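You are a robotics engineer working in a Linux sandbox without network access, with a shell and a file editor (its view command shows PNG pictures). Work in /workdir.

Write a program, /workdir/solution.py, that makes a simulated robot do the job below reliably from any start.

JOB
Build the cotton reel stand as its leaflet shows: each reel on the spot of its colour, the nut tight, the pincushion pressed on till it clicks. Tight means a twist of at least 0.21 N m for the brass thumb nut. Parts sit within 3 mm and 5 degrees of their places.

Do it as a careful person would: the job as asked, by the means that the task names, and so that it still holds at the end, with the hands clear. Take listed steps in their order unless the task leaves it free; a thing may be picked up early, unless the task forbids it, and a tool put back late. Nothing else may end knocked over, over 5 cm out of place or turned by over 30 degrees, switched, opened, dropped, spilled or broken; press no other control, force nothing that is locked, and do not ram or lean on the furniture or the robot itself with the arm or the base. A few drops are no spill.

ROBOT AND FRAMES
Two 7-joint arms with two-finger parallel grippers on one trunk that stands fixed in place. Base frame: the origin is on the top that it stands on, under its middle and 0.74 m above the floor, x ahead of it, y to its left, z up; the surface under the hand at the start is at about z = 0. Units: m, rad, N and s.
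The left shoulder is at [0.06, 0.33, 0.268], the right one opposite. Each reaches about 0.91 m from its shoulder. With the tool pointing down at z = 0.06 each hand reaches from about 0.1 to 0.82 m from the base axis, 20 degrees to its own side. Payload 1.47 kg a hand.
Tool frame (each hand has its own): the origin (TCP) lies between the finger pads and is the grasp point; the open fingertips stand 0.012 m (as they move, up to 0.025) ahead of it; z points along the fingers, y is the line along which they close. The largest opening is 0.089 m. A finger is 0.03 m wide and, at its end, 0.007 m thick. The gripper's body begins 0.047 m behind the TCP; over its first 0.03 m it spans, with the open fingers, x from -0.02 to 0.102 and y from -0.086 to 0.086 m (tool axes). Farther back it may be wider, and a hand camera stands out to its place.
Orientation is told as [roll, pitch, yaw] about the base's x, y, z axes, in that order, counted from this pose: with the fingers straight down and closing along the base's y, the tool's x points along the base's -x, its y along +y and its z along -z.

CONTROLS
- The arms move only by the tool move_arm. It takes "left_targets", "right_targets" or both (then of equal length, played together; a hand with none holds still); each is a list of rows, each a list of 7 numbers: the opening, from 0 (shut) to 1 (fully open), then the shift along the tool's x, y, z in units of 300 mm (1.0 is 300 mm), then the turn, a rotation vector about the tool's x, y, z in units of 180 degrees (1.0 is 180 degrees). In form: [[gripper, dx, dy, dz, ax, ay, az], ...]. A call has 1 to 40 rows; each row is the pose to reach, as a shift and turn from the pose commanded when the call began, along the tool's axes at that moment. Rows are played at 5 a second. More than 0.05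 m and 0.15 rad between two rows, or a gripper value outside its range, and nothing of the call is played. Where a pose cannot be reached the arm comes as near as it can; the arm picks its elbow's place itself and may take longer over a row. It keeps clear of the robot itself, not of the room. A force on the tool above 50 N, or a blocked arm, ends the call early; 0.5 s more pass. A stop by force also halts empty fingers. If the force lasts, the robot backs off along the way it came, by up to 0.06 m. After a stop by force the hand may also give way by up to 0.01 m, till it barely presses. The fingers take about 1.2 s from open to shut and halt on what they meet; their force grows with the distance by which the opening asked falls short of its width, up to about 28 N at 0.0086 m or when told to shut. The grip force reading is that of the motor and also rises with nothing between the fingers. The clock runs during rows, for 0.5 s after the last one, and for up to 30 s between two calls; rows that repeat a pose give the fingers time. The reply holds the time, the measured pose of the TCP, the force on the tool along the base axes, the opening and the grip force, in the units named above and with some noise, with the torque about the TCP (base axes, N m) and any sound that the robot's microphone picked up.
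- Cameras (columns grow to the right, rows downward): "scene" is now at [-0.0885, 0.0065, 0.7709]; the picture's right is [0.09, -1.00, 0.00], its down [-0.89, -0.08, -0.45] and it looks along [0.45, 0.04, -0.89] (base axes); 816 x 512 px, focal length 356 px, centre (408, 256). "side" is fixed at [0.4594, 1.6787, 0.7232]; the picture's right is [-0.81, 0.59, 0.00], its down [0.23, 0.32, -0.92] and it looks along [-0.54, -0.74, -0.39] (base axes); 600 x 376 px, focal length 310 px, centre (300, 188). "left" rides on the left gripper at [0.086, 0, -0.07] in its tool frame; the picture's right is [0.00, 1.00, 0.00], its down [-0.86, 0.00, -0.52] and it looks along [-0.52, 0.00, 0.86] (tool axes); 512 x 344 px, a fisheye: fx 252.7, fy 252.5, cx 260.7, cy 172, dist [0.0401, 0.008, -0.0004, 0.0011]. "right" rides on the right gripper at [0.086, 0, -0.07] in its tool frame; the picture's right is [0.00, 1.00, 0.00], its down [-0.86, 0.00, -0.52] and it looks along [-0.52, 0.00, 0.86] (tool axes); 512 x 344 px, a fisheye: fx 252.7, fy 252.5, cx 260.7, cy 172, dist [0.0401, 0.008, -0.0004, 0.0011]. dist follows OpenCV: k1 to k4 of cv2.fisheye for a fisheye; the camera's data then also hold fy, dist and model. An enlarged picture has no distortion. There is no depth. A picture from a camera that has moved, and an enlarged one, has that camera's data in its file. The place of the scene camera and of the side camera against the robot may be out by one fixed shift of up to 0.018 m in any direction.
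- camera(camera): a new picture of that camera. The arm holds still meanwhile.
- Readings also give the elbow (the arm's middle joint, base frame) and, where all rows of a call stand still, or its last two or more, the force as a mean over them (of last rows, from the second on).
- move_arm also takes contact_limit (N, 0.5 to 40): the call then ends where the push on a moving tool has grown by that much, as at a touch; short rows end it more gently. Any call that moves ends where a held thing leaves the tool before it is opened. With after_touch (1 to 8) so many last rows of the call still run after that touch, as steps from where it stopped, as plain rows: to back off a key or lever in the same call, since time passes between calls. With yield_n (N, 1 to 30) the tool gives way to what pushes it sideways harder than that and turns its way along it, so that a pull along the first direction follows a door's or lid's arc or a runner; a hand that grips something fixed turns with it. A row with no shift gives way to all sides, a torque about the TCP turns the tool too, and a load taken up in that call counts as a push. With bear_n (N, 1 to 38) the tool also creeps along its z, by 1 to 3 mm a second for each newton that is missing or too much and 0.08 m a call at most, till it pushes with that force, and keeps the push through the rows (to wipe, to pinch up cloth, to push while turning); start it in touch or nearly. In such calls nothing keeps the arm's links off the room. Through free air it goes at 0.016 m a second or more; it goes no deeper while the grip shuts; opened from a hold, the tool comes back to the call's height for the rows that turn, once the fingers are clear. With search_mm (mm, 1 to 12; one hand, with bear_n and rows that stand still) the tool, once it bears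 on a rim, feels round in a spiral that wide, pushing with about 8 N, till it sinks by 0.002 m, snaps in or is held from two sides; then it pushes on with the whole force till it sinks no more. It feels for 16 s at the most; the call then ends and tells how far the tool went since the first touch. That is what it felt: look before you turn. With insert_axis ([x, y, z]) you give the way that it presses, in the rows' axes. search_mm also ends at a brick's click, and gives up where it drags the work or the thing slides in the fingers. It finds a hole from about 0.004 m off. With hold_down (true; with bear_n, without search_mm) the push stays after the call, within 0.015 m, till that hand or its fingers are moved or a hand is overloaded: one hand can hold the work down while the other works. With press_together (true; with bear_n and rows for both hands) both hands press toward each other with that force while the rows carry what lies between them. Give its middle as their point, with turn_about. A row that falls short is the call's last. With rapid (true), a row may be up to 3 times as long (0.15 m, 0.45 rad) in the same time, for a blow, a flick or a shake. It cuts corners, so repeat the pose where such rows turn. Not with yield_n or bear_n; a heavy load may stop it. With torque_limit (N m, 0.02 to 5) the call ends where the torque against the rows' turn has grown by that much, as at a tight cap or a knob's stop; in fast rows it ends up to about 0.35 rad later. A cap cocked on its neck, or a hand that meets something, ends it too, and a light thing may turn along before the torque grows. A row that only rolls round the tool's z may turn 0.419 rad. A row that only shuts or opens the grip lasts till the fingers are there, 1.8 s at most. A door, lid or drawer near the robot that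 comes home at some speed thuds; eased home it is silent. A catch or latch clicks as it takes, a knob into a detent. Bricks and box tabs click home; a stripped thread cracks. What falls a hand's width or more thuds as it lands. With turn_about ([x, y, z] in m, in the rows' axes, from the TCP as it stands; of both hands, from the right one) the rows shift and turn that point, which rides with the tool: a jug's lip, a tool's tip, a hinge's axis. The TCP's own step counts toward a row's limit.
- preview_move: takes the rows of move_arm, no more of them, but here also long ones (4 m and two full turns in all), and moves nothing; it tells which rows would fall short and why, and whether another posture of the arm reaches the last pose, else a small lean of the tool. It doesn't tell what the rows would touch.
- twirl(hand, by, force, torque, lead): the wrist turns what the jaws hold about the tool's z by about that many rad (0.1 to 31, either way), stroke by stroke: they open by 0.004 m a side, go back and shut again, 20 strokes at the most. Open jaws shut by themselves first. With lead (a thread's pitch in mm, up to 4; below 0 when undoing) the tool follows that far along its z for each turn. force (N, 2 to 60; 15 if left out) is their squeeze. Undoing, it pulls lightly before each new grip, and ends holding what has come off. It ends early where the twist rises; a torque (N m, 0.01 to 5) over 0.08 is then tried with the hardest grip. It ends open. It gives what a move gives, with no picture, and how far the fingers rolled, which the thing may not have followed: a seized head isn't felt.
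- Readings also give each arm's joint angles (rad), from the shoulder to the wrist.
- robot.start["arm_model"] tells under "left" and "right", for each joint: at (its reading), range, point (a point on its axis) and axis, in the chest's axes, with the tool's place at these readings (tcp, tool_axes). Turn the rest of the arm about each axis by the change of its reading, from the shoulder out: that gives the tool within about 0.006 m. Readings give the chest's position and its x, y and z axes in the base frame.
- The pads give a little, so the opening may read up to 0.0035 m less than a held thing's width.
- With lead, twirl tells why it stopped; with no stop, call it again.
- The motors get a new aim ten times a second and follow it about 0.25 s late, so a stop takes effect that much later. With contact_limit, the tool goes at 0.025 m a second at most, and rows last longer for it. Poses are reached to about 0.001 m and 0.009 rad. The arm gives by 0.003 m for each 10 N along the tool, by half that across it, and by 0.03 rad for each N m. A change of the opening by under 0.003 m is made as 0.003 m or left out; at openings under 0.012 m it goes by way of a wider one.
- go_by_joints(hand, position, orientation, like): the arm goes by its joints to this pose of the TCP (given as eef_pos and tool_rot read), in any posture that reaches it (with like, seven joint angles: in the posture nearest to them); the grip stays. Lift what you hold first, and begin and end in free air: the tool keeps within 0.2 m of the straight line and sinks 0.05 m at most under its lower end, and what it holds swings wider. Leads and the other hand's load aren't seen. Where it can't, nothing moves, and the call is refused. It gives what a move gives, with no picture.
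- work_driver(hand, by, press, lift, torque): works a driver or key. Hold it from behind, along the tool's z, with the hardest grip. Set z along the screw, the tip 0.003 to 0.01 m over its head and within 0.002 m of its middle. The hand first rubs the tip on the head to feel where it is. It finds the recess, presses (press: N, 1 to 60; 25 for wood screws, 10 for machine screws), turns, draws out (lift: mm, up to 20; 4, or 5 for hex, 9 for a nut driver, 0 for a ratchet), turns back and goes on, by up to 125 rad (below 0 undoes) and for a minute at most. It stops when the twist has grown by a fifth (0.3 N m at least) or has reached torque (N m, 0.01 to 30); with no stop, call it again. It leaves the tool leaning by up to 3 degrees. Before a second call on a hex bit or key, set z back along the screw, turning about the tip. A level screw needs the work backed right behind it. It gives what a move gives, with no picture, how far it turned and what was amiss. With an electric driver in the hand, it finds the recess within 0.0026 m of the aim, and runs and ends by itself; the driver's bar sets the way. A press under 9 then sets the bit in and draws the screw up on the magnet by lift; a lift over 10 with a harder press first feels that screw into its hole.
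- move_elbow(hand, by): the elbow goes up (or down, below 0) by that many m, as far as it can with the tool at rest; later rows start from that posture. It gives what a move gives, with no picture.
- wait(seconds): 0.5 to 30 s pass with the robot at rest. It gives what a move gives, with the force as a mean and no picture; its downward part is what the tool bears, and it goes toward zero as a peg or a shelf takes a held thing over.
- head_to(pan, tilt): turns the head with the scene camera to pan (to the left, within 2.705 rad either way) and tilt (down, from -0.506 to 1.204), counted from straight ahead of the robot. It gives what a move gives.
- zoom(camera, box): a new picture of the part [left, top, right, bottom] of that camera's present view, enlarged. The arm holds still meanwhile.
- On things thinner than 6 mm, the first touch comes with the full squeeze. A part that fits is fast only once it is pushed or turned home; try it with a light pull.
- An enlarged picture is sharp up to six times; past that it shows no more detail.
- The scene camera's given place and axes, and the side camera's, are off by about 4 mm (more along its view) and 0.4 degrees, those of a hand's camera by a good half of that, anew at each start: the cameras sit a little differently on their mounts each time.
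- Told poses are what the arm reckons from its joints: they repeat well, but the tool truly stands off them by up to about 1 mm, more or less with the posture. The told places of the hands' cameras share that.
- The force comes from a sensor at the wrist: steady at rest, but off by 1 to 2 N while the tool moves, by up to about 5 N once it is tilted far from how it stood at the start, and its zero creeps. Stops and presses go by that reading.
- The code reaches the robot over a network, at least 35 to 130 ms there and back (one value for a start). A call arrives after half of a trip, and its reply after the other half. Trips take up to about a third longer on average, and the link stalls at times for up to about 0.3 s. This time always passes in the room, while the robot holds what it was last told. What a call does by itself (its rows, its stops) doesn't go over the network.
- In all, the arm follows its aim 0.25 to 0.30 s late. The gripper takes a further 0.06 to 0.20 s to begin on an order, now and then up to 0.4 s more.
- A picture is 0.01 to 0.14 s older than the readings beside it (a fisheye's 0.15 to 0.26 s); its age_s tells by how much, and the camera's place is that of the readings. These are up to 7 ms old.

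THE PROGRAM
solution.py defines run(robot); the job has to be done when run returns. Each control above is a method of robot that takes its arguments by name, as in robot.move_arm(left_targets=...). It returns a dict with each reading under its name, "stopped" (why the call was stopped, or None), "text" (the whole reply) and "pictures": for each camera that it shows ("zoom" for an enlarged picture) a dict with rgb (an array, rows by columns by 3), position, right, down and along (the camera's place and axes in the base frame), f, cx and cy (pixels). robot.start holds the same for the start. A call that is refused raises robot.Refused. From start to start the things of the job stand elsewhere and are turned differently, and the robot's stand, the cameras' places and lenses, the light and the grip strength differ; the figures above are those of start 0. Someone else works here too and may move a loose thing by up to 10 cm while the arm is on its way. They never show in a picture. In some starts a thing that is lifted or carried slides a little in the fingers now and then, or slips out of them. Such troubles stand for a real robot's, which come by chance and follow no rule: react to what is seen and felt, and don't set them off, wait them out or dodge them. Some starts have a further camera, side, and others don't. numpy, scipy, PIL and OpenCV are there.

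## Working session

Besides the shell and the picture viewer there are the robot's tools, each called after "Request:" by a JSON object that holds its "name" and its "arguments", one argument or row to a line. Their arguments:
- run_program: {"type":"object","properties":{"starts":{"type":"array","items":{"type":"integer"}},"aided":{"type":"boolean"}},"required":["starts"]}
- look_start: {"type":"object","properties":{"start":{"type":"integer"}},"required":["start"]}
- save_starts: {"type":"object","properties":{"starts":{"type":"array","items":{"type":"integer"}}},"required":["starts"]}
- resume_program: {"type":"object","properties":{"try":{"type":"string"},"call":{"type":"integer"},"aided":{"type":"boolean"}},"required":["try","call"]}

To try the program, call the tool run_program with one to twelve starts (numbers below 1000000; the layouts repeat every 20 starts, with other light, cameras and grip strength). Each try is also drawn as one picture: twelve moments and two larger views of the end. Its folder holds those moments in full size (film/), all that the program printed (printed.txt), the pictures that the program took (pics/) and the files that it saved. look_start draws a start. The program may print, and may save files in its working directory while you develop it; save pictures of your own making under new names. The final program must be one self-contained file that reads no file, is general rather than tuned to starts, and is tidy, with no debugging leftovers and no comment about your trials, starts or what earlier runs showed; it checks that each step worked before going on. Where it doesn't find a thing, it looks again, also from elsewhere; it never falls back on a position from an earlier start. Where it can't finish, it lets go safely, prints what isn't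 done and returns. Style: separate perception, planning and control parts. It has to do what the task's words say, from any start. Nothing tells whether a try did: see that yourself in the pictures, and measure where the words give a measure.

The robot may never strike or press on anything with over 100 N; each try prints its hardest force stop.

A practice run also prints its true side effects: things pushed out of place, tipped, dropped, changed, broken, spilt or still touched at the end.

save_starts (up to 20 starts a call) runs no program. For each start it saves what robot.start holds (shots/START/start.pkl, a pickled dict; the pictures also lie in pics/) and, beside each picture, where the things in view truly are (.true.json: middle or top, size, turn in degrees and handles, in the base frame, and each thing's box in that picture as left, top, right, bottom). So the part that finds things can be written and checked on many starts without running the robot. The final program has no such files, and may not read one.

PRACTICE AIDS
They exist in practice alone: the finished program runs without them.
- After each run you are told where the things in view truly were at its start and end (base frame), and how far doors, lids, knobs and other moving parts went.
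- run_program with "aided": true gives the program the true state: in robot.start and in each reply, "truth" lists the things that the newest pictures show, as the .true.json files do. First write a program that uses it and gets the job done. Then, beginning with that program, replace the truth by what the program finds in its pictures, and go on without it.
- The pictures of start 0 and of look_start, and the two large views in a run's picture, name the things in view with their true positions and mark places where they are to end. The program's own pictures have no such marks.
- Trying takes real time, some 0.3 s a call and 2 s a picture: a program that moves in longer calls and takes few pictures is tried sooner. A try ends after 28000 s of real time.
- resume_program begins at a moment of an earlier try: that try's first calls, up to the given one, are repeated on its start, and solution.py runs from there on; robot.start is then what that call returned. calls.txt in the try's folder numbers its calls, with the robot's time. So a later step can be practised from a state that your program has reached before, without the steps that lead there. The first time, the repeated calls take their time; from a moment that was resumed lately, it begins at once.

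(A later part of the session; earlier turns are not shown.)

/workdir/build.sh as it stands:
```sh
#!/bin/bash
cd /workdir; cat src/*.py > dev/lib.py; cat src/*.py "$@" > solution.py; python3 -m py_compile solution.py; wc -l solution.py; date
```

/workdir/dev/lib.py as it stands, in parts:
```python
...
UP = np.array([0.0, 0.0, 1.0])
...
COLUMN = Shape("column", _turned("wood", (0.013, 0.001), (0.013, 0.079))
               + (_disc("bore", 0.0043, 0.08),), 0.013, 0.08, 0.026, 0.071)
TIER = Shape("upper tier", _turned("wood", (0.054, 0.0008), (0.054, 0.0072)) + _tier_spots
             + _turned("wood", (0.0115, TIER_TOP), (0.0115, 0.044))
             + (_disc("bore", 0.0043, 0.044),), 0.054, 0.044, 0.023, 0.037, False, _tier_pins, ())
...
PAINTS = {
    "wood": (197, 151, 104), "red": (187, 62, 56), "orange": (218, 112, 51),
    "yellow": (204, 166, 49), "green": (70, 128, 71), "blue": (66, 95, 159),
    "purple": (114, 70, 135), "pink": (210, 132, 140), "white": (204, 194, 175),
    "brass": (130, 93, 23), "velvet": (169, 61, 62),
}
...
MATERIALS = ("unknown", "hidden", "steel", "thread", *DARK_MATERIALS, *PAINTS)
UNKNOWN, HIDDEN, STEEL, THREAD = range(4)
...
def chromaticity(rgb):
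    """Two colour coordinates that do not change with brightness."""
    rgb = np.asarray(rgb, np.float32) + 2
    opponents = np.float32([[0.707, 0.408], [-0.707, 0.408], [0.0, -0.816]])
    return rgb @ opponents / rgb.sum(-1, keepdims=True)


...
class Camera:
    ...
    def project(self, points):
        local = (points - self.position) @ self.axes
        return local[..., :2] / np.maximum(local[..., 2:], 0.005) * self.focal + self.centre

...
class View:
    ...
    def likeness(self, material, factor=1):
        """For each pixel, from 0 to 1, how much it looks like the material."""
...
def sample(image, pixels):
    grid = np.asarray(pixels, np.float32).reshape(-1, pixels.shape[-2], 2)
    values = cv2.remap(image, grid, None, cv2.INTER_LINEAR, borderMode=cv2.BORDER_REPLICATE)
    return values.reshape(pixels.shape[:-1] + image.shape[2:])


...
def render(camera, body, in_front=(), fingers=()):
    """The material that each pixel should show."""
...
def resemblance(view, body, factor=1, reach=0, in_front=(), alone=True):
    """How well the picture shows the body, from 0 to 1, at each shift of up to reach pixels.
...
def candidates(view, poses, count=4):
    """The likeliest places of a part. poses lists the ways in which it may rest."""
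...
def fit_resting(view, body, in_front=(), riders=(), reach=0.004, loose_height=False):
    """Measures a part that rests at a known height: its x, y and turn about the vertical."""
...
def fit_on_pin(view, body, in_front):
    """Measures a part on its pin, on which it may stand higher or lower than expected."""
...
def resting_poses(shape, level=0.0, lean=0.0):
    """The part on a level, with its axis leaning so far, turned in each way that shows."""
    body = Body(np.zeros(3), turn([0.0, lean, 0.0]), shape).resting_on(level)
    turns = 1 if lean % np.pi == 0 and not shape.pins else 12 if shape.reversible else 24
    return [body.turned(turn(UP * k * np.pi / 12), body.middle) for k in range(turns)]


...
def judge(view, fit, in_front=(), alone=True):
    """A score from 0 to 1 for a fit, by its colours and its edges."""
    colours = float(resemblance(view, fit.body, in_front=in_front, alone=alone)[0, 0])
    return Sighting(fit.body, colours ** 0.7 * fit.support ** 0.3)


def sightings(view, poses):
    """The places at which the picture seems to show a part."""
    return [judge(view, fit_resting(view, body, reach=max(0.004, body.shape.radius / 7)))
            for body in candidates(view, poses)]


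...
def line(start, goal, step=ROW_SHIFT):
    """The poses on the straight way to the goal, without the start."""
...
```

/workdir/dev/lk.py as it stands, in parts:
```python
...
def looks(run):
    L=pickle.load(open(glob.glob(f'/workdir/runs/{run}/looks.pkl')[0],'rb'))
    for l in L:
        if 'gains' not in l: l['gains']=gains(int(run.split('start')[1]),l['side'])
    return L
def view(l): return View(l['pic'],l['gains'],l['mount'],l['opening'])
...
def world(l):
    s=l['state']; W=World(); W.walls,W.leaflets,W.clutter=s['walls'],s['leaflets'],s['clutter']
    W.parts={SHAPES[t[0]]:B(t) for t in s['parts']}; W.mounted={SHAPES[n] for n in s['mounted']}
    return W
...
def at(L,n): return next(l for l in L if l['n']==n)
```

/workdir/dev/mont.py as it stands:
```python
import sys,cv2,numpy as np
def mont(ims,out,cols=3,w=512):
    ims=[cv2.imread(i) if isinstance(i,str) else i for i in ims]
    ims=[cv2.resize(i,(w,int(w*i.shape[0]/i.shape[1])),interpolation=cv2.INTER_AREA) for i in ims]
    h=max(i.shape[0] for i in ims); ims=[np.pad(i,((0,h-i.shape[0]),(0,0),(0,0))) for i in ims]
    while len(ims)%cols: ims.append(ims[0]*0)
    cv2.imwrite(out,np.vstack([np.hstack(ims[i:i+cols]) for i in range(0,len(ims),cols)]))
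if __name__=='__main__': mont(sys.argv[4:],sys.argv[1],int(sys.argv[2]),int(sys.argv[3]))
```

```bash
cd /workdir; cat src/40_task.py
```

```text
# ======================================================================================
# The job
# ======================================================================================

ATTEMPTS = 7
RELAYS = 5                                      # moves that may be needed to get at one part
REFUSALS = 8                                    # ways that are offered to the robot in a row
PARKED, LOOKOUT = (0.7, 0.48), (-0.35, 0.55)    # how far out and how high an idle arm is
EASY_REACH, BUILDING_REACH = 0.35, 0.58         # from the shoulder to the stand
TOUCH_FORCE, SLIDE_FORCE = 8.0, 10.0
PRESS_FORCES = (22.0, 30.0, 38.0)
PUSH_WIDTH = 0.013                              # the fingertips straddle the rod
HEIGHT_TOLERANCE, TWIST_TOLERANCE = 0.003, 0.04
NUT_TORQUE = 0.32


class Unfinished(Exception):
    """The job can't be taken any further."""


class Job:
    """Builds the stand step by step. Between two steps both arms are parked."""

    def __init__(self, robot):
        self.link = Link(robot)
        self.head = Head(self.link)
        self.arms = [Arm(self.link, side) for side in ("left", "right")]
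        self.world = World()
        self.tight = self.pressed = False

    def build(self):
        self.look_round()
        for shape in LOOSE_PARTS:
            if all(hemmed_in(self.world, arm.chain, self.other(arm).posture, shape)
                   for arm in self.arms):
                self.persist(self.make_room, shape)
        for shape in LOOSE_PARTS:
            self.persist(self.mount, shape)
            if shape is TIER:
                self.persist(self.square_tier)
            if shape is NUT:
                self.persist(self.tighten)
        self.persist(self.press_home)

    def undone(self):
        left = [f"the {shape.name} is not in its place" for shape in self.world.loose()]
        return (left + ["the nut is not tight"] * (not self.tight)
                + ["the pincushion is not pressed on"] * (not self.pressed))

    def persist(self, step, *arguments):
        """Repeats a step till it works."""
        for arm in self.arms:
            arm.refused.clear()
        for _ in range(ATTEMPTS):
            try:
                return step(*arguments)
            except Mishap as mishap:
                print(f"Trying again: {mishap}.")
                self.withdraw()
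        raise Unfinished(f"{ATTEMPTS} attempts at one step failed")

    # ---- Getting about ---------------------------------------------------------------

    def other(self, arm):
        return self.arms[1 - self.arms.index(arm)]

    def arms_by_ease(self):
        """The arms, from the one that has the stand most easily in reach."""
        base = self.world.parts[BASE].origin
        return sorted(self.arms, key=lambda arm: abs(arm.chain.reach(base) - EASY_REACH))

    def builders(self):
        return [arm for arm in self.arms_by_ease() if arm.calibrated]

    def obstacles(self, arm, without=None):
        without = arm.held.shape if arm.held else without
        return Obstacles.of(self.world, arm.chain, self.other(arm).posture, without, arm.refused)

    def planner(self, arm):
        width = open_width(arm.held, RELEASE_CLEARANCE) if arm.held else arm.opening
        return Planner(arm.chain, self.obstacles(arm), width, arm.held)

    def go(self, arm, targets):
        """Takes the arm to above the best of the targets; returns the way, or None."""
        for _ in range(REFUSALS):
            way = next(self.planner(arm).ways(arm.posture, arm.pose, targets), None)
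            if way is None or arm.follow(way):
                return way
        return None

    def rest(self, arm, place=PARKED):
        targets = rest_poses(arm.chain, *place)
        if not any(arm.pose.is_near(target.pose) for target in targets):
            if not self.go(arm, targets):
                raise Mishap(f"the {arm.side} arm has no way to its rest")
        level = self.planner(arm).level_elbow(arm.posture)
        if level and abs(arm.posture.joints[2]) > 0.15:
            arm.take_posture(level)

    def rest_both(self, place=PARKED):
        """Parks both arms, first the one whose hand is lower."""
        for arm in sorted(self.arms, key=lambda arm: arm.pose.origin[2]):
            self.rest(arm, place)

    def withdraw(self):
        """After a mishap, takes the hands up and away from whatever they were at."""
        for arm in self.arms:
            try:
                if arm.held and not arm.holds(arm.held):
                    self.world.note_drop(arm.pose.carry(arm.held).resting_on(0.0))
                    arm.held = None
                if not arm.held and arm.width == 0:
                    arm.set_width(arm.opening + 2 * RELEASE_CLEARANCE)
                if arm.pose.origin[2] < 0.22:
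                    arm.rise(min(0.22 - arm.pose.origin[2], LOOK_RISE))
                if not arm.held:
                    self.rest(arm)
            except Mishap as mishap:
                print(f"While withdrawing: {mishap}.")

    # ---- Finding things --------------------------------------------------------------

    def look_round(self):
        """Learns the room, finds every part and calibrates the cameras."""
        self.persist(self.find_room)
        self.persist(self.find_base)
        for arm in self.arms:
            self.persist(self.calibrate, arm)
        self.persist(self.align_head)
        self.persist(self.rest_both)
        for shape in LOOSE_PARTS:
            if shape not in self.world.parts:
                self.persist(self.sweep, shape)

    def find_room(self):
        for pan in (-0.12, -0.35, 0.1):
            self.head.aim(pan)
            self.world.read_room(self.head.look())
            if self.world.walls:
                return
        raise Unfinished("the ends of the table can't be seen")

    def survey(self):
        """A sharp picture of the table from the head, with the arms out of its way."""
        self.rest_both(LOOKOUT)
        self.world.read_room(self.head.look())
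        right = max(self.world.walls[1], -0.75)
        return self.head.look_closely(np.array([(x, y, 0.0) for x in (0.0, 0.68)
                                                for y in (right, 0.6)]))

    def find_base(self):
        self.world.read_table(self.head.view_of(self.survey()))
        if BASE not in self.world.parts:
            self.sweep(BASE)

    def align_head(self):
        """Corrects the told place of the head's camera by the base, and reads the table anew."""
        picture, base = self.survey(), self.world.parts[BASE]
        view = self.head.view_of(picture)
        for seen, score in sightings(view, resting_poses(BASE)):
            shift = base.origin - fit_resting(view, seen, loose_height=True).body.origin
            if score > SEEN and np.linalg.norm(shift) < 0.03:
                self.head.shift = shift
        self.world.read_table(self.head.view_of(picture))

    def calibrate(self, arm):
        """Finds how the hand's camera sits on its mount, from views of the bare base.

        An arm that is too far from the base for that only hands parts over.
        """
        self.find_lost()
        far = arm.chain.reach(self.world.parts[BASE].origin) > BUILDING_REACH
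        if far and arm is not self.arms_by_ease()[0]:
            return
        self.rest(self.other(arm))
        views, fits = [], []
        for quarter in range(4):
            base = self.world.parts[BASE]
            if not self.go(arm, calibration_viewpoints(arm.chain, base, quarter)):
                continue
            view = arm.look(ball(base.middle, 1.25 * BASE.radius))
            if self.world.spot(view, [BASE]):
                views.append(view)
                fits.append(fit_resting(view, self.world.parts[BASE], loose_height=True))
        if len(views) < 2:
            self.world.lost.add(BASE)
            raise Mishap(f"the {arm.side} hand did not see the base twice")
        mount_error, base, miss = calibrate(views, fits)
        if miss > 0.0005:
            raise Mishap(f"the {arm.side} hand's views of the base disagree")
        arm.mount_error, arm.calibrated = mount_error, True
        self.world.note(base)

    def find_lost(self):
        """Looks for parts that have gone from their places: from the head, then with the hands."""
        world = self.world
        if world.lost:
            world.fallen |= world.lost
            world.spot(self.head.view_of(self.survey()), {*world.lost, *world.loose()})
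            while world.lost:
                self.sweep(next(iter(world.lost)))
            self.rest_both()

    def sweep(self, shape):
        """Looks over the table with the hands, first where the arms hide it from the head."""
        near = [arm.chain.shoulder * [1.5, 1.4, 0.0] for arm in self.arms]
        if shape in self.world.parts:
            near = [self.world.parts[shape].origin]
        for point in search_points(self.world, near):
            for arm in sorted(self.arms, key=lambda arm: arm.chain.reach(point)):
                self.rest(self.other(arm))
                if self.go(arm, viewpoints(point, YAWS[::2], 0.3, 0.13)):
                    view = arm.look(ball(point, 0.3))
                    if shape in self.world.spot(view, {shape, *self.world.loose()}):
                        return self.rest(arm)
                    break
        raise Unfinished(f"the {shape.name} can't be found")

    # ---- Taking a part ---------------------------------------------------------------

    def holder(self):
        return next((arm for arm in self.arms if arm.held), None)

    def fetch(self, shape, destinations):
        """Takes a part with an arm that can go on to destinations(arm, held); None if none can."""
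        body = self.world.parts[shape]

        def plan(arm):
            return plan_fetch(arm.chain, self.obstacles(arm, shape), arm.posture, body,
                              partial(destinations, arm))

        way, arm = min(((plan(arm), arm) for arm in self.arms),
                       key=lambda option: option[0].cost if option[0] else np.inf)
        if way is None:
            return None
        for _ in range(REFUSALS):
            arm.set_width(way.opening)
            if arm.follow(way):
                self.grasp(arm, body, way.target)
                return arm
            way = plan(arm)
            if way is None:
                return None
        raise Mishap(f"the {arm.side} arm can't take the {shape.name}")

    def grasp(self, arm, expected, planned):
        """From above a part, looks at it, goes down and grips it."""
        shape, world = expected.shape, self.world
        if shape not in world.spot(arm.look(ball(expected.middle, 0.12)), world.loose()):
            world.lost.add(shape)
            raise Mishap(f"the {shape.name} is not where it was")
        body = world.parts[shape]
        target = min(itertools.chain(*grasps(body)), key=lambda pose: sum(pose.gap_to(planned)))
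        if not target.is_near(planned, 0.02, 0.2) or self.planner(arm).crowding(target) == np.inf:
            raise Mishap(f"things round the {shape.name} have moved")
        arm.travel(line(arm.pose, target.shifted(UP * 0.055)))
        if arm.feel_towards(target, TOUCH_FORCE)["stopped"]:
            raise Mishap(f"the fingers met something beside the {shape.name}")
        self.measure_between_fingers(arm, body)
        arm.set_width(0.0)
        if not arm.holds(in_hand(target, body)):
            raise Mishap(f"the fingers did not close on the {shape.name}")
        arm.held = self.measure_between_fingers(arm, body)
        arm.rise(LOOK_RISE)

    def measure_between_fingers(self, arm, body):
        view = arm.look(ball(body.middle, 1.5 * max(body.shape.radius, body.shape.height / 2)))
        fit = fit_resting(view, body)
        if fit.support < TRACKED or not fit.body.is_near(body, 0.005):
            raise Mishap(f"the {body.shape.name} is not between the fingers")
        return in_hand(view.tool, fit.body)

    def to_seat(self, arm, held):
        return seatings(held, self.world.seat(held.shape)) if arm.calibrated else []

    def carry(self, shape, destinations):
        """Takes a part to above one of destinations(arm, held); returns the way, or None."""
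        arm = self.holder() or self.fetch(shape, destinations)
        return arm and self.go(arm, destinations(arm, arm.held))

    def move_aside(self, shape):
        """Puts a part on a free spot, upright if that can be done; tells whether it could."""
        world = self.world
        spots = free_spots(shape, world, self.obstacles(self.arms_by_ease()[0]),
                           [arm.chain for arm in self.arms])
        for lean in (0.0,) if world.parts[shape].upright else (0.0, *shape.leans):
            way = self.carry(shape, lambda _, held: set_downs(held, spots, lean))
            if way:
                arm = self.holder()
                arm.travel(line(arm.pose, way.target.shifted(UP * 0.03)))
                arm.feel_towards(way.target.shifted(UP * -0.003), TOUCH_FORCE / 2)
                world.note(arm.pose.carry(arm.held).resting_on(0.0))
                arm.let_go(FINGER_CLEARANCE)
                arm.rise(LOOK_RISE)
                self.rest(arm)
                return True
        return False

    def make_room(self, shape):
        """Moves a part to where it is easier to take, or else a part that is in its way."""
        self.find_lost()
        arm = self.holder()
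        shapes = [arm.held.shape] if arm else [shape, *self.world.neighbours(shape)]
        if not any(map(self.move_aside, shapes)):
            if not arm:
                self.world.lost.add(shape)
            raise Mishap(f"the {shapes[0].name} can't be moved")

    # ---- Putting a part in its place -------------------------------------------------

    def bring(self, shape):
        """Takes a part to above its pin, if need be by way of free spots; returns the way."""
        for _ in range(RELAYS):
            arm = self.holder()
            way = (not arm or arm.held.shape is shape) and self.carry(shape, self.to_seat)
            if way:
                return way
            self.make_room(shape)
        raise Mishap(f"neither arm can bring the {shape.name} to its place")

    def mount(self, shape):
        """Puts a part on its pin, unless it has slipped on to it, and checks that it is there."""
        world = self.world
        if shape in world.mounted:
            return self.rest_both()
        if shape in world.lost and BASE not in world.lost:
            aside = np.linalg.norm((world.parts[shape].origin - world.seat(shape).origin)[:2])
            if aside < 0.02 and self.is_in_place(self.builders()[0], shape):
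                return self.rest_both()
        self.find_lost()
        way, arm = self.bring(shape), self.holder()
        self.link.heard_click = False
        self.slide_down(arm, self.line_up(arm, way))
        arm.let_go(RELEASE_CLEARANCE)
        world.note_drop(world.seat(shape))
        arm.rise(LOOK_RISE if shape is not COLUMN else 0.11)
        if not self.is_in_place(arm, shape):
            raise Mishap(f"the {shape.name} is not in its place")
        return self.rest_both()

    def line_up(self, arm, way):
        """Over the pin, measures both the stand and the held part; returns where to let go."""
        shape, world = arm.held.shape, self.world
        if not arm.holds(arm.held):
            raise Mishap(f"the {shape.name} slipped out of the fingers")
        foot = way.target.carry(arm.held).origin[2]
        view = arm.look(np.vstack([world.parts[HOST[shape]].rim_points(),
                                   arm.pose.carry(arm.held).rim_points()]))
        fit = fit_held(view, arm.held)
        if fit.support > TRACKED and not view.tool.carry(arm.held).is_near(fit.body, 0.001, 0.03):
            arm.held = in_hand(view.tool, fit.body)
        self.track(view, HOST[shape], arm.held)
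        goal = seating(arm.held, world.seat(shape).at_height(foot), way.target.yaw)
        arm.travel(line(arm.pose, goal.shifted(UP * (entry_height(shape) + 0.005 - foot))))
        return goal

    def track(self, view, host, held=None):
        """Makes sure that the stand is where it was, and measures it anew."""
        if not self.world.track(view, host, held):
            if not self.world.spot(view, [BASE]):
                self.world.lost.add(BASE)
            raise Mishap("the stand is not where it was")

    def slide_down(self, arm, goal):
        """Lowers the held part on its pin and feels for the way where it catches."""
        for _ in range(4):
            arm.feel_towards(goal, SLIDE_FORCE)
            if not arm.holds(arm.held):
                raise Mishap(f"the {arm.held.shape.name} slipped out of the fingers")
            if arm.measured_pose.origin[2] < goal.origin[2] + HEIGHT_TOLERANCE:
                return
            arm.feel_round()
            goal = arm.pose.at_height(goal.origin[2])
        raise Mishap(f"the {arm.held.shape.name} does not slide down")

    def inspect(self, arm, shape, height):
        """A part on its pin, seen from several sides till it shows at this height; or None."""
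        world, body = self.world, None
        seat = world.seat(shape)
        points = np.vstack([world.parts[HOST[shape]].rim_points(), seat.rim_points()])
        overhead = shape is not COLUMN and np.linalg.norm(arm.pose.origin - seat.origin) < 0.15
        for third in range(-1 if overhead else 0, 3):
            if third < 0 or self.go(arm, inspection_viewpoints(seat, third)):
                body = world.confirm(arm.look(points), seat.at_height(height)) or body
                if body and body.origin[2] < height + HEIGHT_TOLERANCE:
                    break
        return body

    def is_in_place(self, arm, shape):
        """Checks in pictures that a part sits on its pin; one that hangs high gets a push."""
        world = self.world
        height = THREAD_START if shape is NUT else world.seat(shape).origin[2]
        body = self.inspect(arm, shape, height)
        if body and body.origin[2] > height + HEIGHT_TOLERANCE:
            self.push_on(self.stand_over(body, PUSH_WIDTH), body, SLIDE_FORCE)
            raise Mishap(f"the {shape.name} hung on its pin")
        if body:
            world.mounted.add(shape)
            world.note(body.at_height(height))
        return body is not None

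    # ---- Fastening -------------------------------------------------------------------

    def stand_over(self, body, width):
        """Brings a hand, opened this wide, right over a part on the stand; returns the arm."""
        shape = body.shape
        height = max(body.origin[2] + shape.height, entry_height(shape)) + 0.035
        for arm in self.builders():
            self.rest(self.other(arm))
            arm.set_width(width)
            top = self.world.seat(shape).at_height(height).origin
            if self.go(arm, [Target(tool_pose(top, yaw)) for yaw in YAWS]):
                self.track(arm.look(self.world.parts[HOST[shape]].rim_points()), HOST[shape])
                top = self.world.seat(shape).at_height(height - 0.01).origin
                arm.travel([tool_pose(top, arm.pose.yaw)])
                return arm
        raise Mishap(f"neither arm can stand over the {shape.name}")

    def push_on(self, arm, body, force):
        """Pushes on a part's top with the fingertips, and lifts them off again."""
        start = arm.pose
        touching = start.at_height(body.origin[2] + body.shape.height + FINGER_TIP)
        arm.travel(line(start, touching.shifted(UP * 0.005)))
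        arm.feel_towards(touching.shifted(UP * -0.015), force, step=0.002)
        arm.travel(line(arm.pose, start))

    def grip_on_stand(self, body):
        """Brings a hand's open fingers round a part on the stand; returns the arm."""
        shape = body.shape
        arm = self.stand_over(body, shape.grip_width + 2 * RELEASE_CLEARANCE)
        goal = arm.pose.at_height(body.origin[2] + shape.grip_height + PAD[2])
        if arm.feel_towards(goal, TOUCH_FORCE)["stopped"]:
            raise Mishap(f"the fingers met something beside the {shape.name}")
        return arm

    def square_tier(self):
        """Turns the tier on the rod if its spots do not line up with those of the base."""
        world = self.world
        self.find_lost()
        if abs(world.tier_twist()) < TWIST_TOLERANCE:
            return
        arm = self.grip_on_stand(world.parts[TIER])
        back = partial(Frame.turned, rotation=turn(UP * -world.tier_twist()),
                       pivot=world.seat(TIER).origin)
        arm.set_width(0.0)
        arm.travel(line(arm.pose, back(arm.pose)))
        arm.set_width(TIER.grip_width + 2 * RELEASE_CLEARANCE)
        world.note(back(world.parts[TIER]))
        arm.rise(LOOK_RISE)
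        if not self.is_in_place(arm, TIER) or abs(world.tier_twist()) > TWIST_TOLERANCE:
            raise Mishap("the upper tier is still turned")
        self.rest(arm)

    def press_home(self):
        """Presses the pincushion on till it clicks."""
        self.find_lost()
        cushion = self.world.parts[CUSHION]
        arm = self.stand_over(cushion, PUSH_WIDTH)
        for force in PRESS_FORCES:
            if not self.link.heard_click:
                self.push_on(arm, cushion, force)
        if not self.link.heard_click:
            raise Mishap("the pincushion did not click")
        self.pressed = True
        self.rest(arm)

    def tighten(self):
        """Runs the nut down its thread till it takes the torque."""
        world = self.world
        self.find_lost()
        arm = self.grip_on_stand(world.parts[NUT])
        took_torque = arm.screw_down(NUT_TORQUE)
        arm.rise(0.06)
        nut = self.inspect(arm, NUT, ON_THE_ROD[NUT])
        if nut:
            world.note(nut.at_height(max(nut.origin[2], ON_THE_ROD[NUT])))
        if not (took_torque and nut and nut.origin[2] < ON_THE_ROD[NUT] + HEIGHT_TOLERANCE):
            raise Mishap("the nut is not tight yet")
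        self.tight = True
        self.rest(arm)

    def let_go_safely(self):
        """Stands whatever is held on the table and takes the hands away."""
        arm = self.holder()
        try:
            if arm:
                self.make_room(arm.held.shape)
        except Mishap as mishap:
            print(f"Could not set the part down: {mishap}.")
        self.withdraw()


def run(robot):
    job = Job(robot)
    try:
        job.build()
    except Unfinished as reason:
        job.let_go_safely()
        print(f"Stopped because {reason}. Not done: {'; '.join(job.undone())}.")
    else:
        print("The stand is built.")
```

```bash
cd /workdir; ./build.sh; cat dev/log.py dev/drop.py dev/lk.py dev/t_v.py dev/ed.py; ls runs | tail; ls runs/021*
```

```text
2182 solution.py
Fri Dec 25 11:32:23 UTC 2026


# ---- development logging (never part of the final file)
import pickle, time, traceback, sys
np.set_printoptions(precision=4, suppress=True, linewidth=200)
_LOG = []; _L = {}
def _note(*a):
    _L['f'].write(f"[{_L['n']:3d} {_L['link'].readings['time_s']:6.1f}] " + ' '.join(str(round(float(x), 4)) if isinstance(x, (float, np.floating)) else str(x) for x in a) + '\n'); _L['f'].flush()
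def _mm(v): return np.round(np.asarray(v) * 1000, 1).tolist()
def _wrap(cls, name, after=None, before=None):
    orig = getattr(cls, name)
    def f(*a, **k):
        if before: before(*a, **k)
        r = orig(*a, **k)
        if after: after(r, *a, **k)
        return r
    setattr(cls, name, f)
class _G:
    def __getattr__(s, k): return globals()[k]
    def __setattr__(s, k, v): globals()[k] = v
def _after_call(r, link, control, **k):
    _L['n'] += 1
    t = r if isinstance(r, str) else r['text']
    if control == 'preview_move':
        if 'every' not in t: _note('PREVIEW', t[:200])
        return
    extra = [l for l in t.split('\n') if not l.startswith(('left_', 'right_', 'time_s', 'chest', 'head ')) and l.strip()]
    if control in ('move_arm', 'twirl', 'go_by_joints') and (r['stopped'] or 'heard' in t or 'search_mm' in k or control == 'twirl'):
        side = k.get('hand') or ('left' if 'left_targets' in k else 'right')
        _note('  *', control, {a: b for a, b in k.items() if 'targets' not in a and a not in ('like', 'position', 'orientation')}, r[side + '_eef_pos'], 'F', r[side + '_force'], 'open', r[side + '_opening'], ' | '.join(extra)[:420])
    if control in ('camera', 'zoom'):
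        _L['pic'] = r['pictures'][k['camera'] if control == 'camera' else 'zoom']; _L['truth'] = r.get('truth')
_wrap(Link, 'call', _after_call)
def _state(job):
    w = job.world; B = lambda b: b and (b.shape.name, b.origin, b.axes)
    return dict(parts=[B(b) for b in w.parts.values()], mounted=[s.name for s in w.mounted], held=[B(a.held) for a in job.arms], walls=w.walls, leaflets=w.leaflets, clutter=w.clutter,
                joints=[a.posture.joints for a in job.arms])
def _after_look(v, arm, pts):
    pic = dict(_L['pic'])
    _LOG.append(dict(n=_L['n'], tag=sys._getframe(2).f_code.co_name, side=arm.side, pic=pic, gains=arm.gains, mount=arm.mount_error, opening=arm.opening, truth=_L['truth'], state=_state(_L['job'])))
_wrap(Arm, 'look', _after_look)
_wrap(Job, 'mount', before=lambda j, s: _note('== mount', s.name))
_wrap(Job, 'move_aside', before=lambda j, s: _note('== aside', s.name))
_wrap(Job, 'find_lost', before=lambda j: j.world.lost and _note('== search', [s.name for s in j.world.lost]))
_wrap(Job, 'sweep', before=lambda j, s: _note('== sweep', s.name))
_wrap(Job, 'look_round', lambda r, j: _note('shift', _mm(j.head.shift), 'walls', j.world.walls))
_wrap(_G(), 'calibrate', lambda r, v, f: _note('calib', len(v), _mm(r[0]), 'base', r[1].origin, round(np.degrees(r[1].yaw), 1), 'miss', _mm(r[2])))
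_wrap(Job, 'grasp', before=lambda j, a, e, p: _note('grasp', a.side, 'tilt', round(-np.arcsin(p.axes[2, 0]), 2), 'yaw', round(np.degrees(p.yaw)), e.origin))
def _after_fit(r, view, *a, **k):
    who = sys._getframe(2).f_code.co_name
    if who in ('measure_between_fingers', 'track', 'line_up', 'confirm'):
        b0 = view.tool.carry(a[0]) if who == 'line_up' else a[0]
        d = r.body.origin - b0.origin
        _note('   ', who[:7], r.body.shape.name[:8], 'sup', round(r.support, 2), 'n', len(r.edges.local) if r.edges else 0, 'd', _mm(d @ view.tool.axes if who[0] in 'ml' else d), 'rot', np.round(np.degrees(rotation_vector(r.body.axes @ b0.axes.T)), 1).tolist())
for _n in ('fit_resting', 'fit_held', 'fit_on_pin'): _wrap(_G(), _n, _after_fit)
_wrap(_G(), 'judge', lambda r, *a, **k: _note('    judge', round(r.score, 2)) if k.get('alone') is False else None)
_mi = Mishap.__init__
def _minit(s, m): _mi(s, m); _note('!! MISHAP', m)
Mishap.__init__ = _minit
_ji = Job.__init__
def _jinit(s, robot): _ji(s, robot); _L.update(job=s, link=s.link, n=0, f=open('trace.txt', 'w'))
Job.__init__ = _jinit
_run = run
def run(robot):
    try:
        _run(robot)
    except Exception:
        _note(traceback.format_exc()); print(traceback.format_exc()[-300:])
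    finally:
        _note('end cpu', round(time.process_time()))
        pickle.dump(_LOG, open('looks.pkl', 'wb'))


# ---- development only: let parts fall on purpose, to practise picking them up again
_D = dict(done=set(), skip=set())
ATTEMPTS = 4
_follow = Arm.follow
def _follow_drop(arm, way):
    rng = _D.setdefault('rng', np.random.default_rng(int(abs(arm.link.robot.start['left_eef_pos'][0] * 1e4)) + 1))
    sh = arm.held and arm.held.shape
    if sh and sh not in _D['done'] and sys._getframe(2).f_code.co_name == 'carry':
        _D['done'].add(sh)
        leg = list(itertools.takewhile(lambda s: type(s) is not Posture, way.steps))[:36]
        if len(leg) > 2 and rng.uniform() < {TIER: 0.4, COLUMN: 0.6}.get(sh, 1.0) and arm.can_follow(leg):
            k = int(rng.integers(1, len(leg)))
            poses = (leg + leg[-1:] * 4)[:k + 4]
            rows = arm._rows(poses)
            for r in list(rows.values())[0][max(k - 2, 0):]: r[0] = min(1.0, (arm.opening + 0.008) / FULL_OPENING)
            arm.link.call('move_arm', **rows); arm.pose = poses[-1]
            _note('== DROP', sh.name, 'at', leg[k].carry(arm.held).origin, 'dbase', np.linalg.norm((leg[k].origin - _L['job'].world.parts[BASE].origin)[:2]))
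            arm.set_width(0.0)
            raise Mishap('dropped on purpose')
    return _follow(arm, way)
Arm.follow = _follow_drop
World.loose = lambda w: [s for s in LOOSE_PARTS if s not in w.mounted and s not in _D['skip']]
_persist = Job.persist
def _persist_skip(job, step, *a):
    try:
        return _persist(job, step, *a)
    except Unfinished as e:
        if not (a and a[0] in SPOT_COLOUR): raise
        _note('== SKIP', a[0].name, e); _D['skip'].add(a[0]); job.world.lost.clear(); job.let_go_safely(); _persist(job, job.rest_both)
Job.persist = _persist_skip
_sp = search_points
def search_points(w, near): return _sp(w, near)[:4]
def _after_survey(pic, job):
    if job.world.lost:
        tr = {NAMES_(t['name']): t for t in _L['truth'] or []}
        _LOG.append(dict(n=_L['n'], tag='survey', side='scene', pic=dict(pic, position=np.add(pic['position'], job.head.shift)), gains=job.head.gains, mount=np.zeros(6), opening=None, truth=_L['truth'], state=_state(job), lost=[s.name for s in job.world.lost]))
NAMES_ = lambda n: n
_wrap(Job, 'survey', _after_survey)
def _after_spot(r, w, view, shapes):
    for s in w.fallen & r - w.mounted:
        b = w.parts[s]; key = s.name.replace(' reel', '').split()[-1]
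        t = next((t for t in _L['truth'] or [] if key in t['name'] and 'peg' not in t['name']), None)
        _note('    seen', s.name, _mm(b.middle), 'lean', round(np.degrees(np.arccos(b.axes[2, 2]))), 'true', t and (_mm(t['centre']), t['tilt']))
_wrap(World, 'spot', _after_spot)
from sv import *
from mont import mont
def looks(run):
    L=pickle.load(open(glob.glob(f'/workdir/runs/{run}/looks.pkl')[0],'rb'))
    for l in L:
        if 'gains' not in l: l['gains']=gains(int(run.split('start')[1]),l['side'])
    return L
def view(l): return View(l['pic'],l['gains'],l['mount'],l['opening'])
def B(t): return t and Body(t[1],t[2],SHAPES[t[0]])
def world(l):
    s=l['state']; W=World(); W.walls,W.leaflets,W.clutter=s['walls'],s['leaflets'],s['clutter']
    W.parts={SHAPES[t[0]]:B(t) for t in s['parts']}; W.mounted={SHAPES[n] for n in s['mounted']}
    return W
def held(l): return B(l['state']['held'][l['side']=='right'])
def truth(l): return {NAMES[t['name']]:t for t in l['truth'] if t['name'] in NAMES}
def tbody(t): 
    sh=NAMES[t['name']]; return Body(np.array([*t['centre'][:2],t['foot_top_z'][0]]),turn(UP*np.radians(t['yaw'])),sh)
def bgr(l): return np.ascontiguousarray(l['pic']['rgb'][...,::-1])
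def at(L,n): return next(l for l in L if l['n']==n)
from lk import *
import sys
ims=[]
for a in sys.argv[1:]:
    run,n,name=a.split(':'); l=at(looks(run),int(n)); v=view(l); W=world(l)
    sh=next(s for s in SHAPES.values() if name in s.name); b=W.parts[sh]
    im=bgr(l).copy()
    for u in visible_rims(v,b,())[1]: cv2.circle(im,tuple(np.int32(u*16)),16,(0,255,0),-1,shift=4)
    cv2.putText(im,a,(2,14),0,.5,(0,255,255)); ims.append(im)
mont(ims,'/tmp/m.png',3,460)
def sub(p,*pairs):
    p='/workdir/src/'+p
    s=open(p).read()
    for a,b in pairs:
        if isinstance(a,tuple):
            assert s.count(a[0])==1,(p,a,s.count(a[0]))
            i=s.index(a[0]); j=s.index(a[1],i) if a[1] else len(s); s=s[:i]+b+s[j:]
        else:
            assert s.count(a)==1,(p,a,s.count(a))
            s=s.replace(a,b)
    open(p,'w').write(s)
019_start8
020_start0
020_start10
020_start11
020_start3
020_start8
021_start13
021_start2
021_start4
021_start7
runs/021_start13:
calls.txt
film
film.png
looks.pkl
pics
printed.txt
solution.py
trace.txt

runs/021_start2:
calls.txt
film
film.png
looks.pkl
pics
printed.txt
solution.py
trace.txt

runs/021_start4:
calls.txt
film
film.png
looks.pkl
pics
printed.txt
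solution.py
trace.txt

runs/021_start7:
calls.txt
film
film.png
looks.pkl
pics
printed.txt
solution.py
trace.txt
```

```bash
cd /workdir/dev; python3 t_v.py 021_start4:100:column 021_start2:646:tier 021_start2:387:purple 021_start7:307:blue 2>&1 | tail -3; grep -n "MISHAP\|== " ../runs/021_start4/trace.txt | head -20; grep -n "^\[38[0-9]\|^\[64[0-9]" ../runs/021_start2/trace.txt;  grep -n "^\[30[0-9]" ../runs/021_start7/trace.txt
```

```text
3:[ 46   80.1] == mount column
8:[ 64  111.4] == DROP column at [0.247  0.1467 0.2153] dbase 0.3223
9:[ 65  112.8] !! MISHAP dropped on purpose
10:[ 72  122.9] == mount column
11:[ 72  122.9] == search ['column']
13:[ 90  171.2] == aside column
15:[100  200.2] !! MISHAP the column is not where it was
16:[104  209.3] == mount column
17:[104  209.3] == search ['column']
19:[122  254.4] == aside column
21:[129  277.7] !! MISHAP the column is not where it was
22:[133  286.6] == mount column
23:[133  286.6] == search ['column']
25:[151  332.4] == aside column
27:[158  355.9] !! MISHAP the column is not where it was
98:[383  639.4] grasp left tilt 0.6 yaw 71 [0.345  0.3292 0.016 ]
99:[384  639.4]     seen green reel [349.6, 349.7, 16.0] lean 90 true ([349.0, 351.0, 15.0], 90)
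100:[387  646.6]     measure green re sup 0.42 n 90 d [1.3, 1.1, -0.9] rot [-0.0, 0.0, -2.9]
101:[387  646.6] !! MISHAP the green reel is not between the fingers
171:[645 1068.6] grasp right tilt -0.0 yaw -165 [ 0.2789 -0.15    0.    ]
172:[646 1068.6] !! MISHAP the upper tier is not where it was
63:[303  483.1] grasp left tilt 0.6 yaw -99 [0.3955 0.2426 0.016 ]
64:[304  483.1]     seen yellow reel [400.4, 267.4, 16.0] lean 90 true ([401.0, 266.0, 15.0], 90)
65:[307  490.9]     measure yellow r sup 0.48 n 247 d [3.8, -4.6, -2.6] rot [-0.0, -0.0, -5.1]
66:[307  490.9] !! MISHAP the yellow reel is not between the fingers
```

View /tmp/m.png

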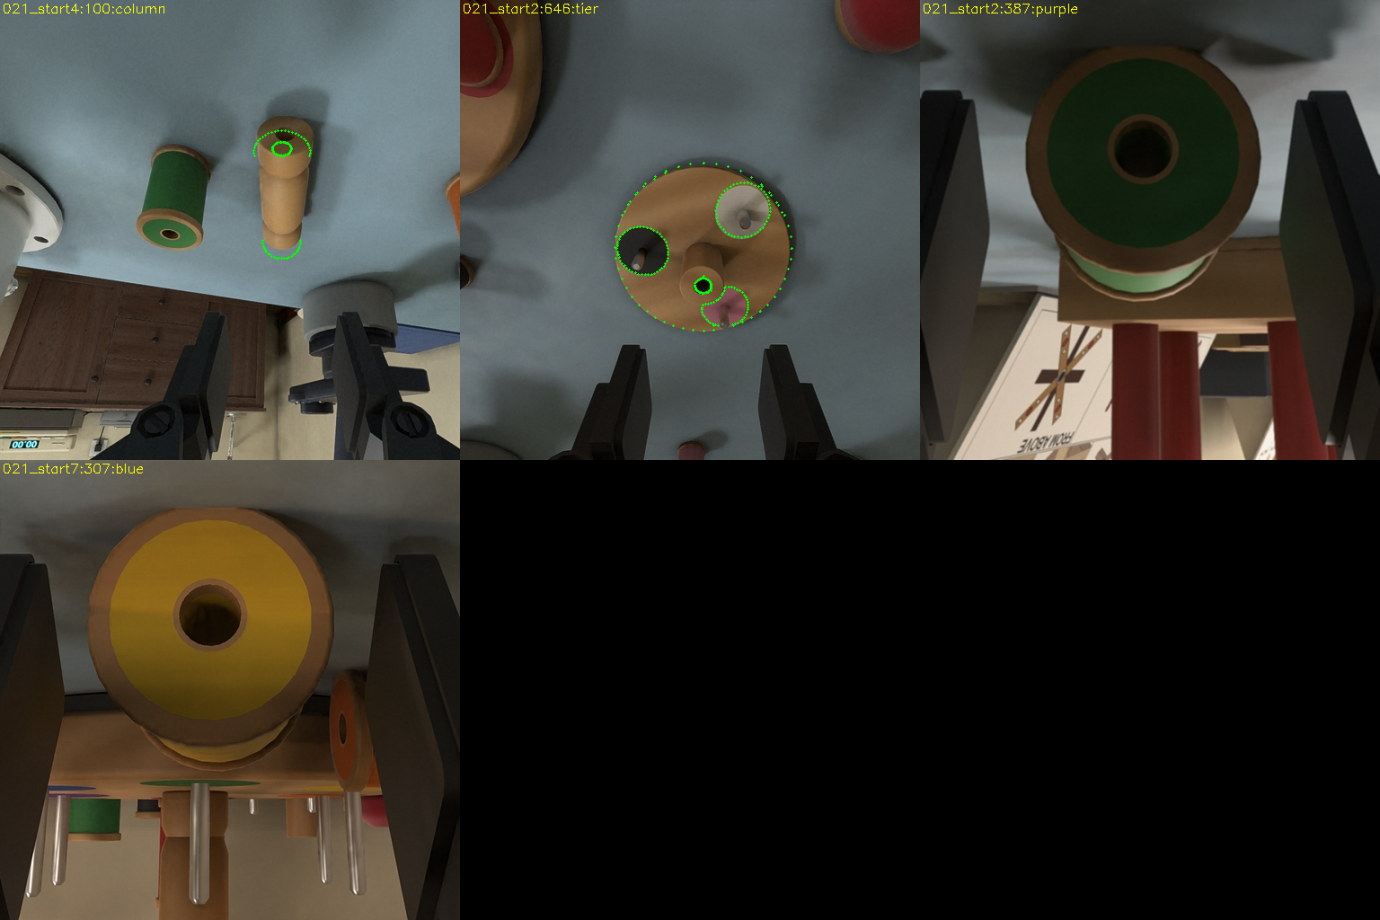

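```bash
cd /workdir/dev; cat sv.py; cat > t_a.py <<'E'
from lk import *
l=at(looks('021_start2'),646); v=view(l); W=world(l)
print([ (b.middle, round(s,2)) for b,s in sightings(v,resting_poses(TIER))])
f=fit_resting(v,W.parts[TIER]); print(f.support, judge(v,f).score, resemblance(v,f.body))
for m in ('wood','white','black','pink'): print(m,(v.likeness(m)>.5).sum())
lab=render(v.camera,f.body)
for m in np.unique(lab):
    if m>THREAD: print(MATERIALS[m], v.likeness(MATERIALS[m])[lab==m].mean(), v.rgb[lab==m].mean(0), chromaticity(v.rgb[lab==m].mean(0)))
print(chromaticity(PAINTS['pink']), l['gains'])
L=looks('020_start3')
print([(l['n'],l['tag']) for l in L][:30])
E
python3 t_a.py
```

```text
from lib import *
import pickle,glob
from layouts import things
np.set_printoptions(precision=4,suppress=True,linewidth=200)
from functools import lru_cache
from types import SimpleNamespace
@lru_cache(None)
def start(s): return pickle.load(open(f'/workdir/shots/{s}/start.pkl','rb'))
@lru_cache(None)
def gains(s,cam): return white_balance(start(s)['pictures'][cam]['rgb'])
class FakeLink:
    def __init__(s,pics,st): s.pics=list(pics); s.robot=SimpleNamespace(start=start(st))
    def picture(s,*a): return s.pics.pop(0)
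def survey(s):
    d=pickle.load(open(sorted(glob.glob(f'/workdir/runs/*_start{s}/survey.pkl'))[-1],'rb'))
    whole=View(d['pics'][0],gains(s,'scene')); h=Head(FakeLink(d['pics'],s))
    return d,whole,h.view_of(h.look_closely(np.array([(0,0,0),(.5,.5,0)])))
if __name__=='__main__':
    from mont import mont
    mont([survey(s)[2].rgb[...,::-1].astype(np.uint8) for s in (0,1,10,19)],'/tmp/m.png',2,1000)
NAMES={'reel stand base':BASE,'turned column':COLUMN,'upper tier':TIER,'brass thumb nut':NUT,'pincushion':CUSHION,**{f'{c} cotton reel':s for c,s in LARGE_REELS.items()},**{f'small {c} cotton reel':s for c,s in SMALL_REELS.items()}}
def bodies(T): return {NAMES[n].name:Body(np.array([*t['centre'][:2],0.]),turn(UP*np.radians(t['yaw'])),NAMES[n]) for n,t in T.items() if n in NAMES}
STARTS=(1,2,3,4,5,10,11,15,16,19)
SHAPES={s.name:s for s in (BASE,*LOOSE_PARTS)}
def overlay(v,body,k=4,border=12,in_front=(),edges=True):
    c,sz=frame_round(v.camera,body,border); m=sz.max(); c=c+(sz-m)//2
    im=cv2.warpAffine(np.clip(v.rgb[...,::-1],0,255).astype(np.uint8),np.float32([[k,0,-k*c[0]+(k-1)/2],[0,k,-k*c[1]+(k-1)/2]]),(int(m*k),int(m*k)),flags=cv2.INTER_CUBIC)
    if edges:
        for u in visible_rims(v,body,in_front)[1]: cv2.circle(im,tuple(np.int32(((u-c)*k+(k-1)/2)*16)),16,(0,255,0),-1,shift=4)
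    return im
def handpics(s):
    d=pickle.load(open(sorted(glob.glob(f'/workdir/runs/*_start{s}/survey.pkl'))[-1],'rb'))
    return [(side,tag,View(p,gains(s,side),opening=op),bodies(T)) for side,tag,op,p,T in d['hand']]

SHOTS=list(range(20))+list(range(100,120))
def pinhole(p,f=260,size=(640,440)):
    K=np.array([[p['f'],0,p['cx']-.5],[0,p['fy'],p['cy']-.5],[0,0,1]]); P=np.array([[f,0,size[0]/2-.5],[0,f,size[1]/2-.5],[0,0,1.]])
    m1,m2=cv2.fisheye.initUndistortRectifyMap(K,np.array(p['dist'],float),np.eye(3),P,size,cv2.CV_32FC1)
    return dict(p,rgb=cv2.remap(p['rgb'],m1,m2,cv2.INTER_CUBIC),f=f,cx=size[0]/2,cy=size[1]/2)
def shot_view(s,cam):
    p=start(s)['pictures'][cam]
    if cam=='scene': return View(p,gains(s,cam))
    return View(pinhole(p),gains(s,cam),opening=.0888)
[(array([ 0.2796, -0.1457,  0.022 ]), 0.55), (array([ 0.2224, -0.1318,  0.022 ]), 0.21), (array([ 0.1259, -0.1296,  0.022 ]), 0.14), (array([ 0.2589, -0.2073,  0.022 ]), 0.27)]
0.9341567754745483 0.9654702846187105 [[0.9792]]
wood 37069
white 25915
black 29874
pink 3217
black 0.9322572 [42.1699 37.9085 33.5826] [0.0252 0.044 ]
bore 0.95107275 [31.5851 18.441   8.0081] [0.1451 0.2167]
wood 0.9773744 [111.1839  83.2957  53.7086] [0.0776 0.1397]
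pink 0.9767861 [120.8701  75.3091  77.7151] [0.1151 0.0594]
white 0.9748127 [125.3831 115.6938 100.585 ] [0.0197 0.0468]
[0.113  0.0518] [0.9944 1.     1.0014]
[(21, 'calibrate'), (24, 'calibrate'), (27, 'calibrate'), (30, 'calibrate'), (42, 'calibrate'), (45, 'calibrate'), (48, 'calibrate'), (51, 'calibrate'), (78, 'grasp'), (81, 'measure_between_fingers'), (83, 'measure_between_fingers'), (87, 'line_up'), (94, 'inspect'), (104, 'grasp'), (107, 'measure_between_fingers'), (109, 'measure_between_fingers'), (116, 'line_up'), (121, 'inspect'), (134, 'grasp'), (137, 'measure_between_fingers'), (139, 'measure_between_fingers'), (143, 'line_up'), (148, 'inspect'), (161, 'grasp'), (164, 'measure_between_fingers'), (166, 'measure_between_fingers'), (173, 'line_up'), (178, 'inspect'), (188, 'grasp'), (191, 'measure_between_fingers')]
```

```bash
cd /workdir/dev; cat > t_a.py <<'E'
from lk import *
l=at(looks('021_start2'),646); v=view(l); W=world(l)
t=fit_resting(v,W.parts[TIER]).body; print(t.origin,t.yaw)
for b in candidates(v,resting_poses(TIER)):
    f=fit_resting(v,b,reach=TIER.radius/7); print(b.origin,b.yaw,'->',f.body.origin,f.body.yaw,f.support)
ims=[]
for run in ('020_start3','020_start8','020_start10'):
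    L=looks(run); l=next(l for l in L if l['tag']=='inspect'); v=view(l); W=world(l); b=W.parts[COLUMN]
    b=fit_on_pin(v,b,()).body
    # rectify the plane through the axis that faces the camera
    d=v.camera.position-b.origin; side=np.cross(UP,d); side/=np.linalg.norm(side)
    xs=np.arange(-.02,.02,.0001); zs=np.arange(.09,-.01,-.0001)
    P=b.origin+xs[None,:,None]*side+zs[:,None,None]*UP
    im=np.clip(sample(v.rgb,v.camera.project(P))[...,::-1]*1.3,0,255).astype(np.uint8).copy()
    for z in np.arange(0,.081,.01): cv2.line(im,(0,int((.09-z)*1e4)),(40,int((.09-z)*1e4)),(0,255,0))
    for x in (-.013,.013,-.01,.01): 
        for y in range(0,1000,10): im[y,int((x+.02)*1e4)]=(0,255,255)
    print(np.degrees(np.arctan2(d[2]-.04,np.hypot(*d[:2]))))
    ims.append(im)
cv2.imwrite('/tmp/m.png',np.hstack(ims))
E
python3 t_a.py
```

```text
[ 0.278  -0.1495  0.    ] -0.9329395026388823
[ 0.2835 -0.1372 -0.    ] -1.0471975511965976 -> [ 0.2796 -0.1457 -0.    ] -1.0464919262039494 0.2494392991065979
[ 0.2189 -0.1302 -0.    ] 0.2617993877991494 -> [ 0.2224 -0.1318 -0.    ] 0.3238522917696894 0.05526348575949669
[ 0.1225 -0.1172 -0.    ] -1.832595714594046 -> [ 0.1259 -0.1296 -0.    ] -1.831309797321653 0.025974025949835777
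[ 0.2557 -0.2033 -0.    ] -2.879793265790644 -> [ 0.2589 -0.2073 -0.    ] -2.8547501241153883 0.17094770073890686
41.24193520910294
41.17876234891527
40.96936506858183
```

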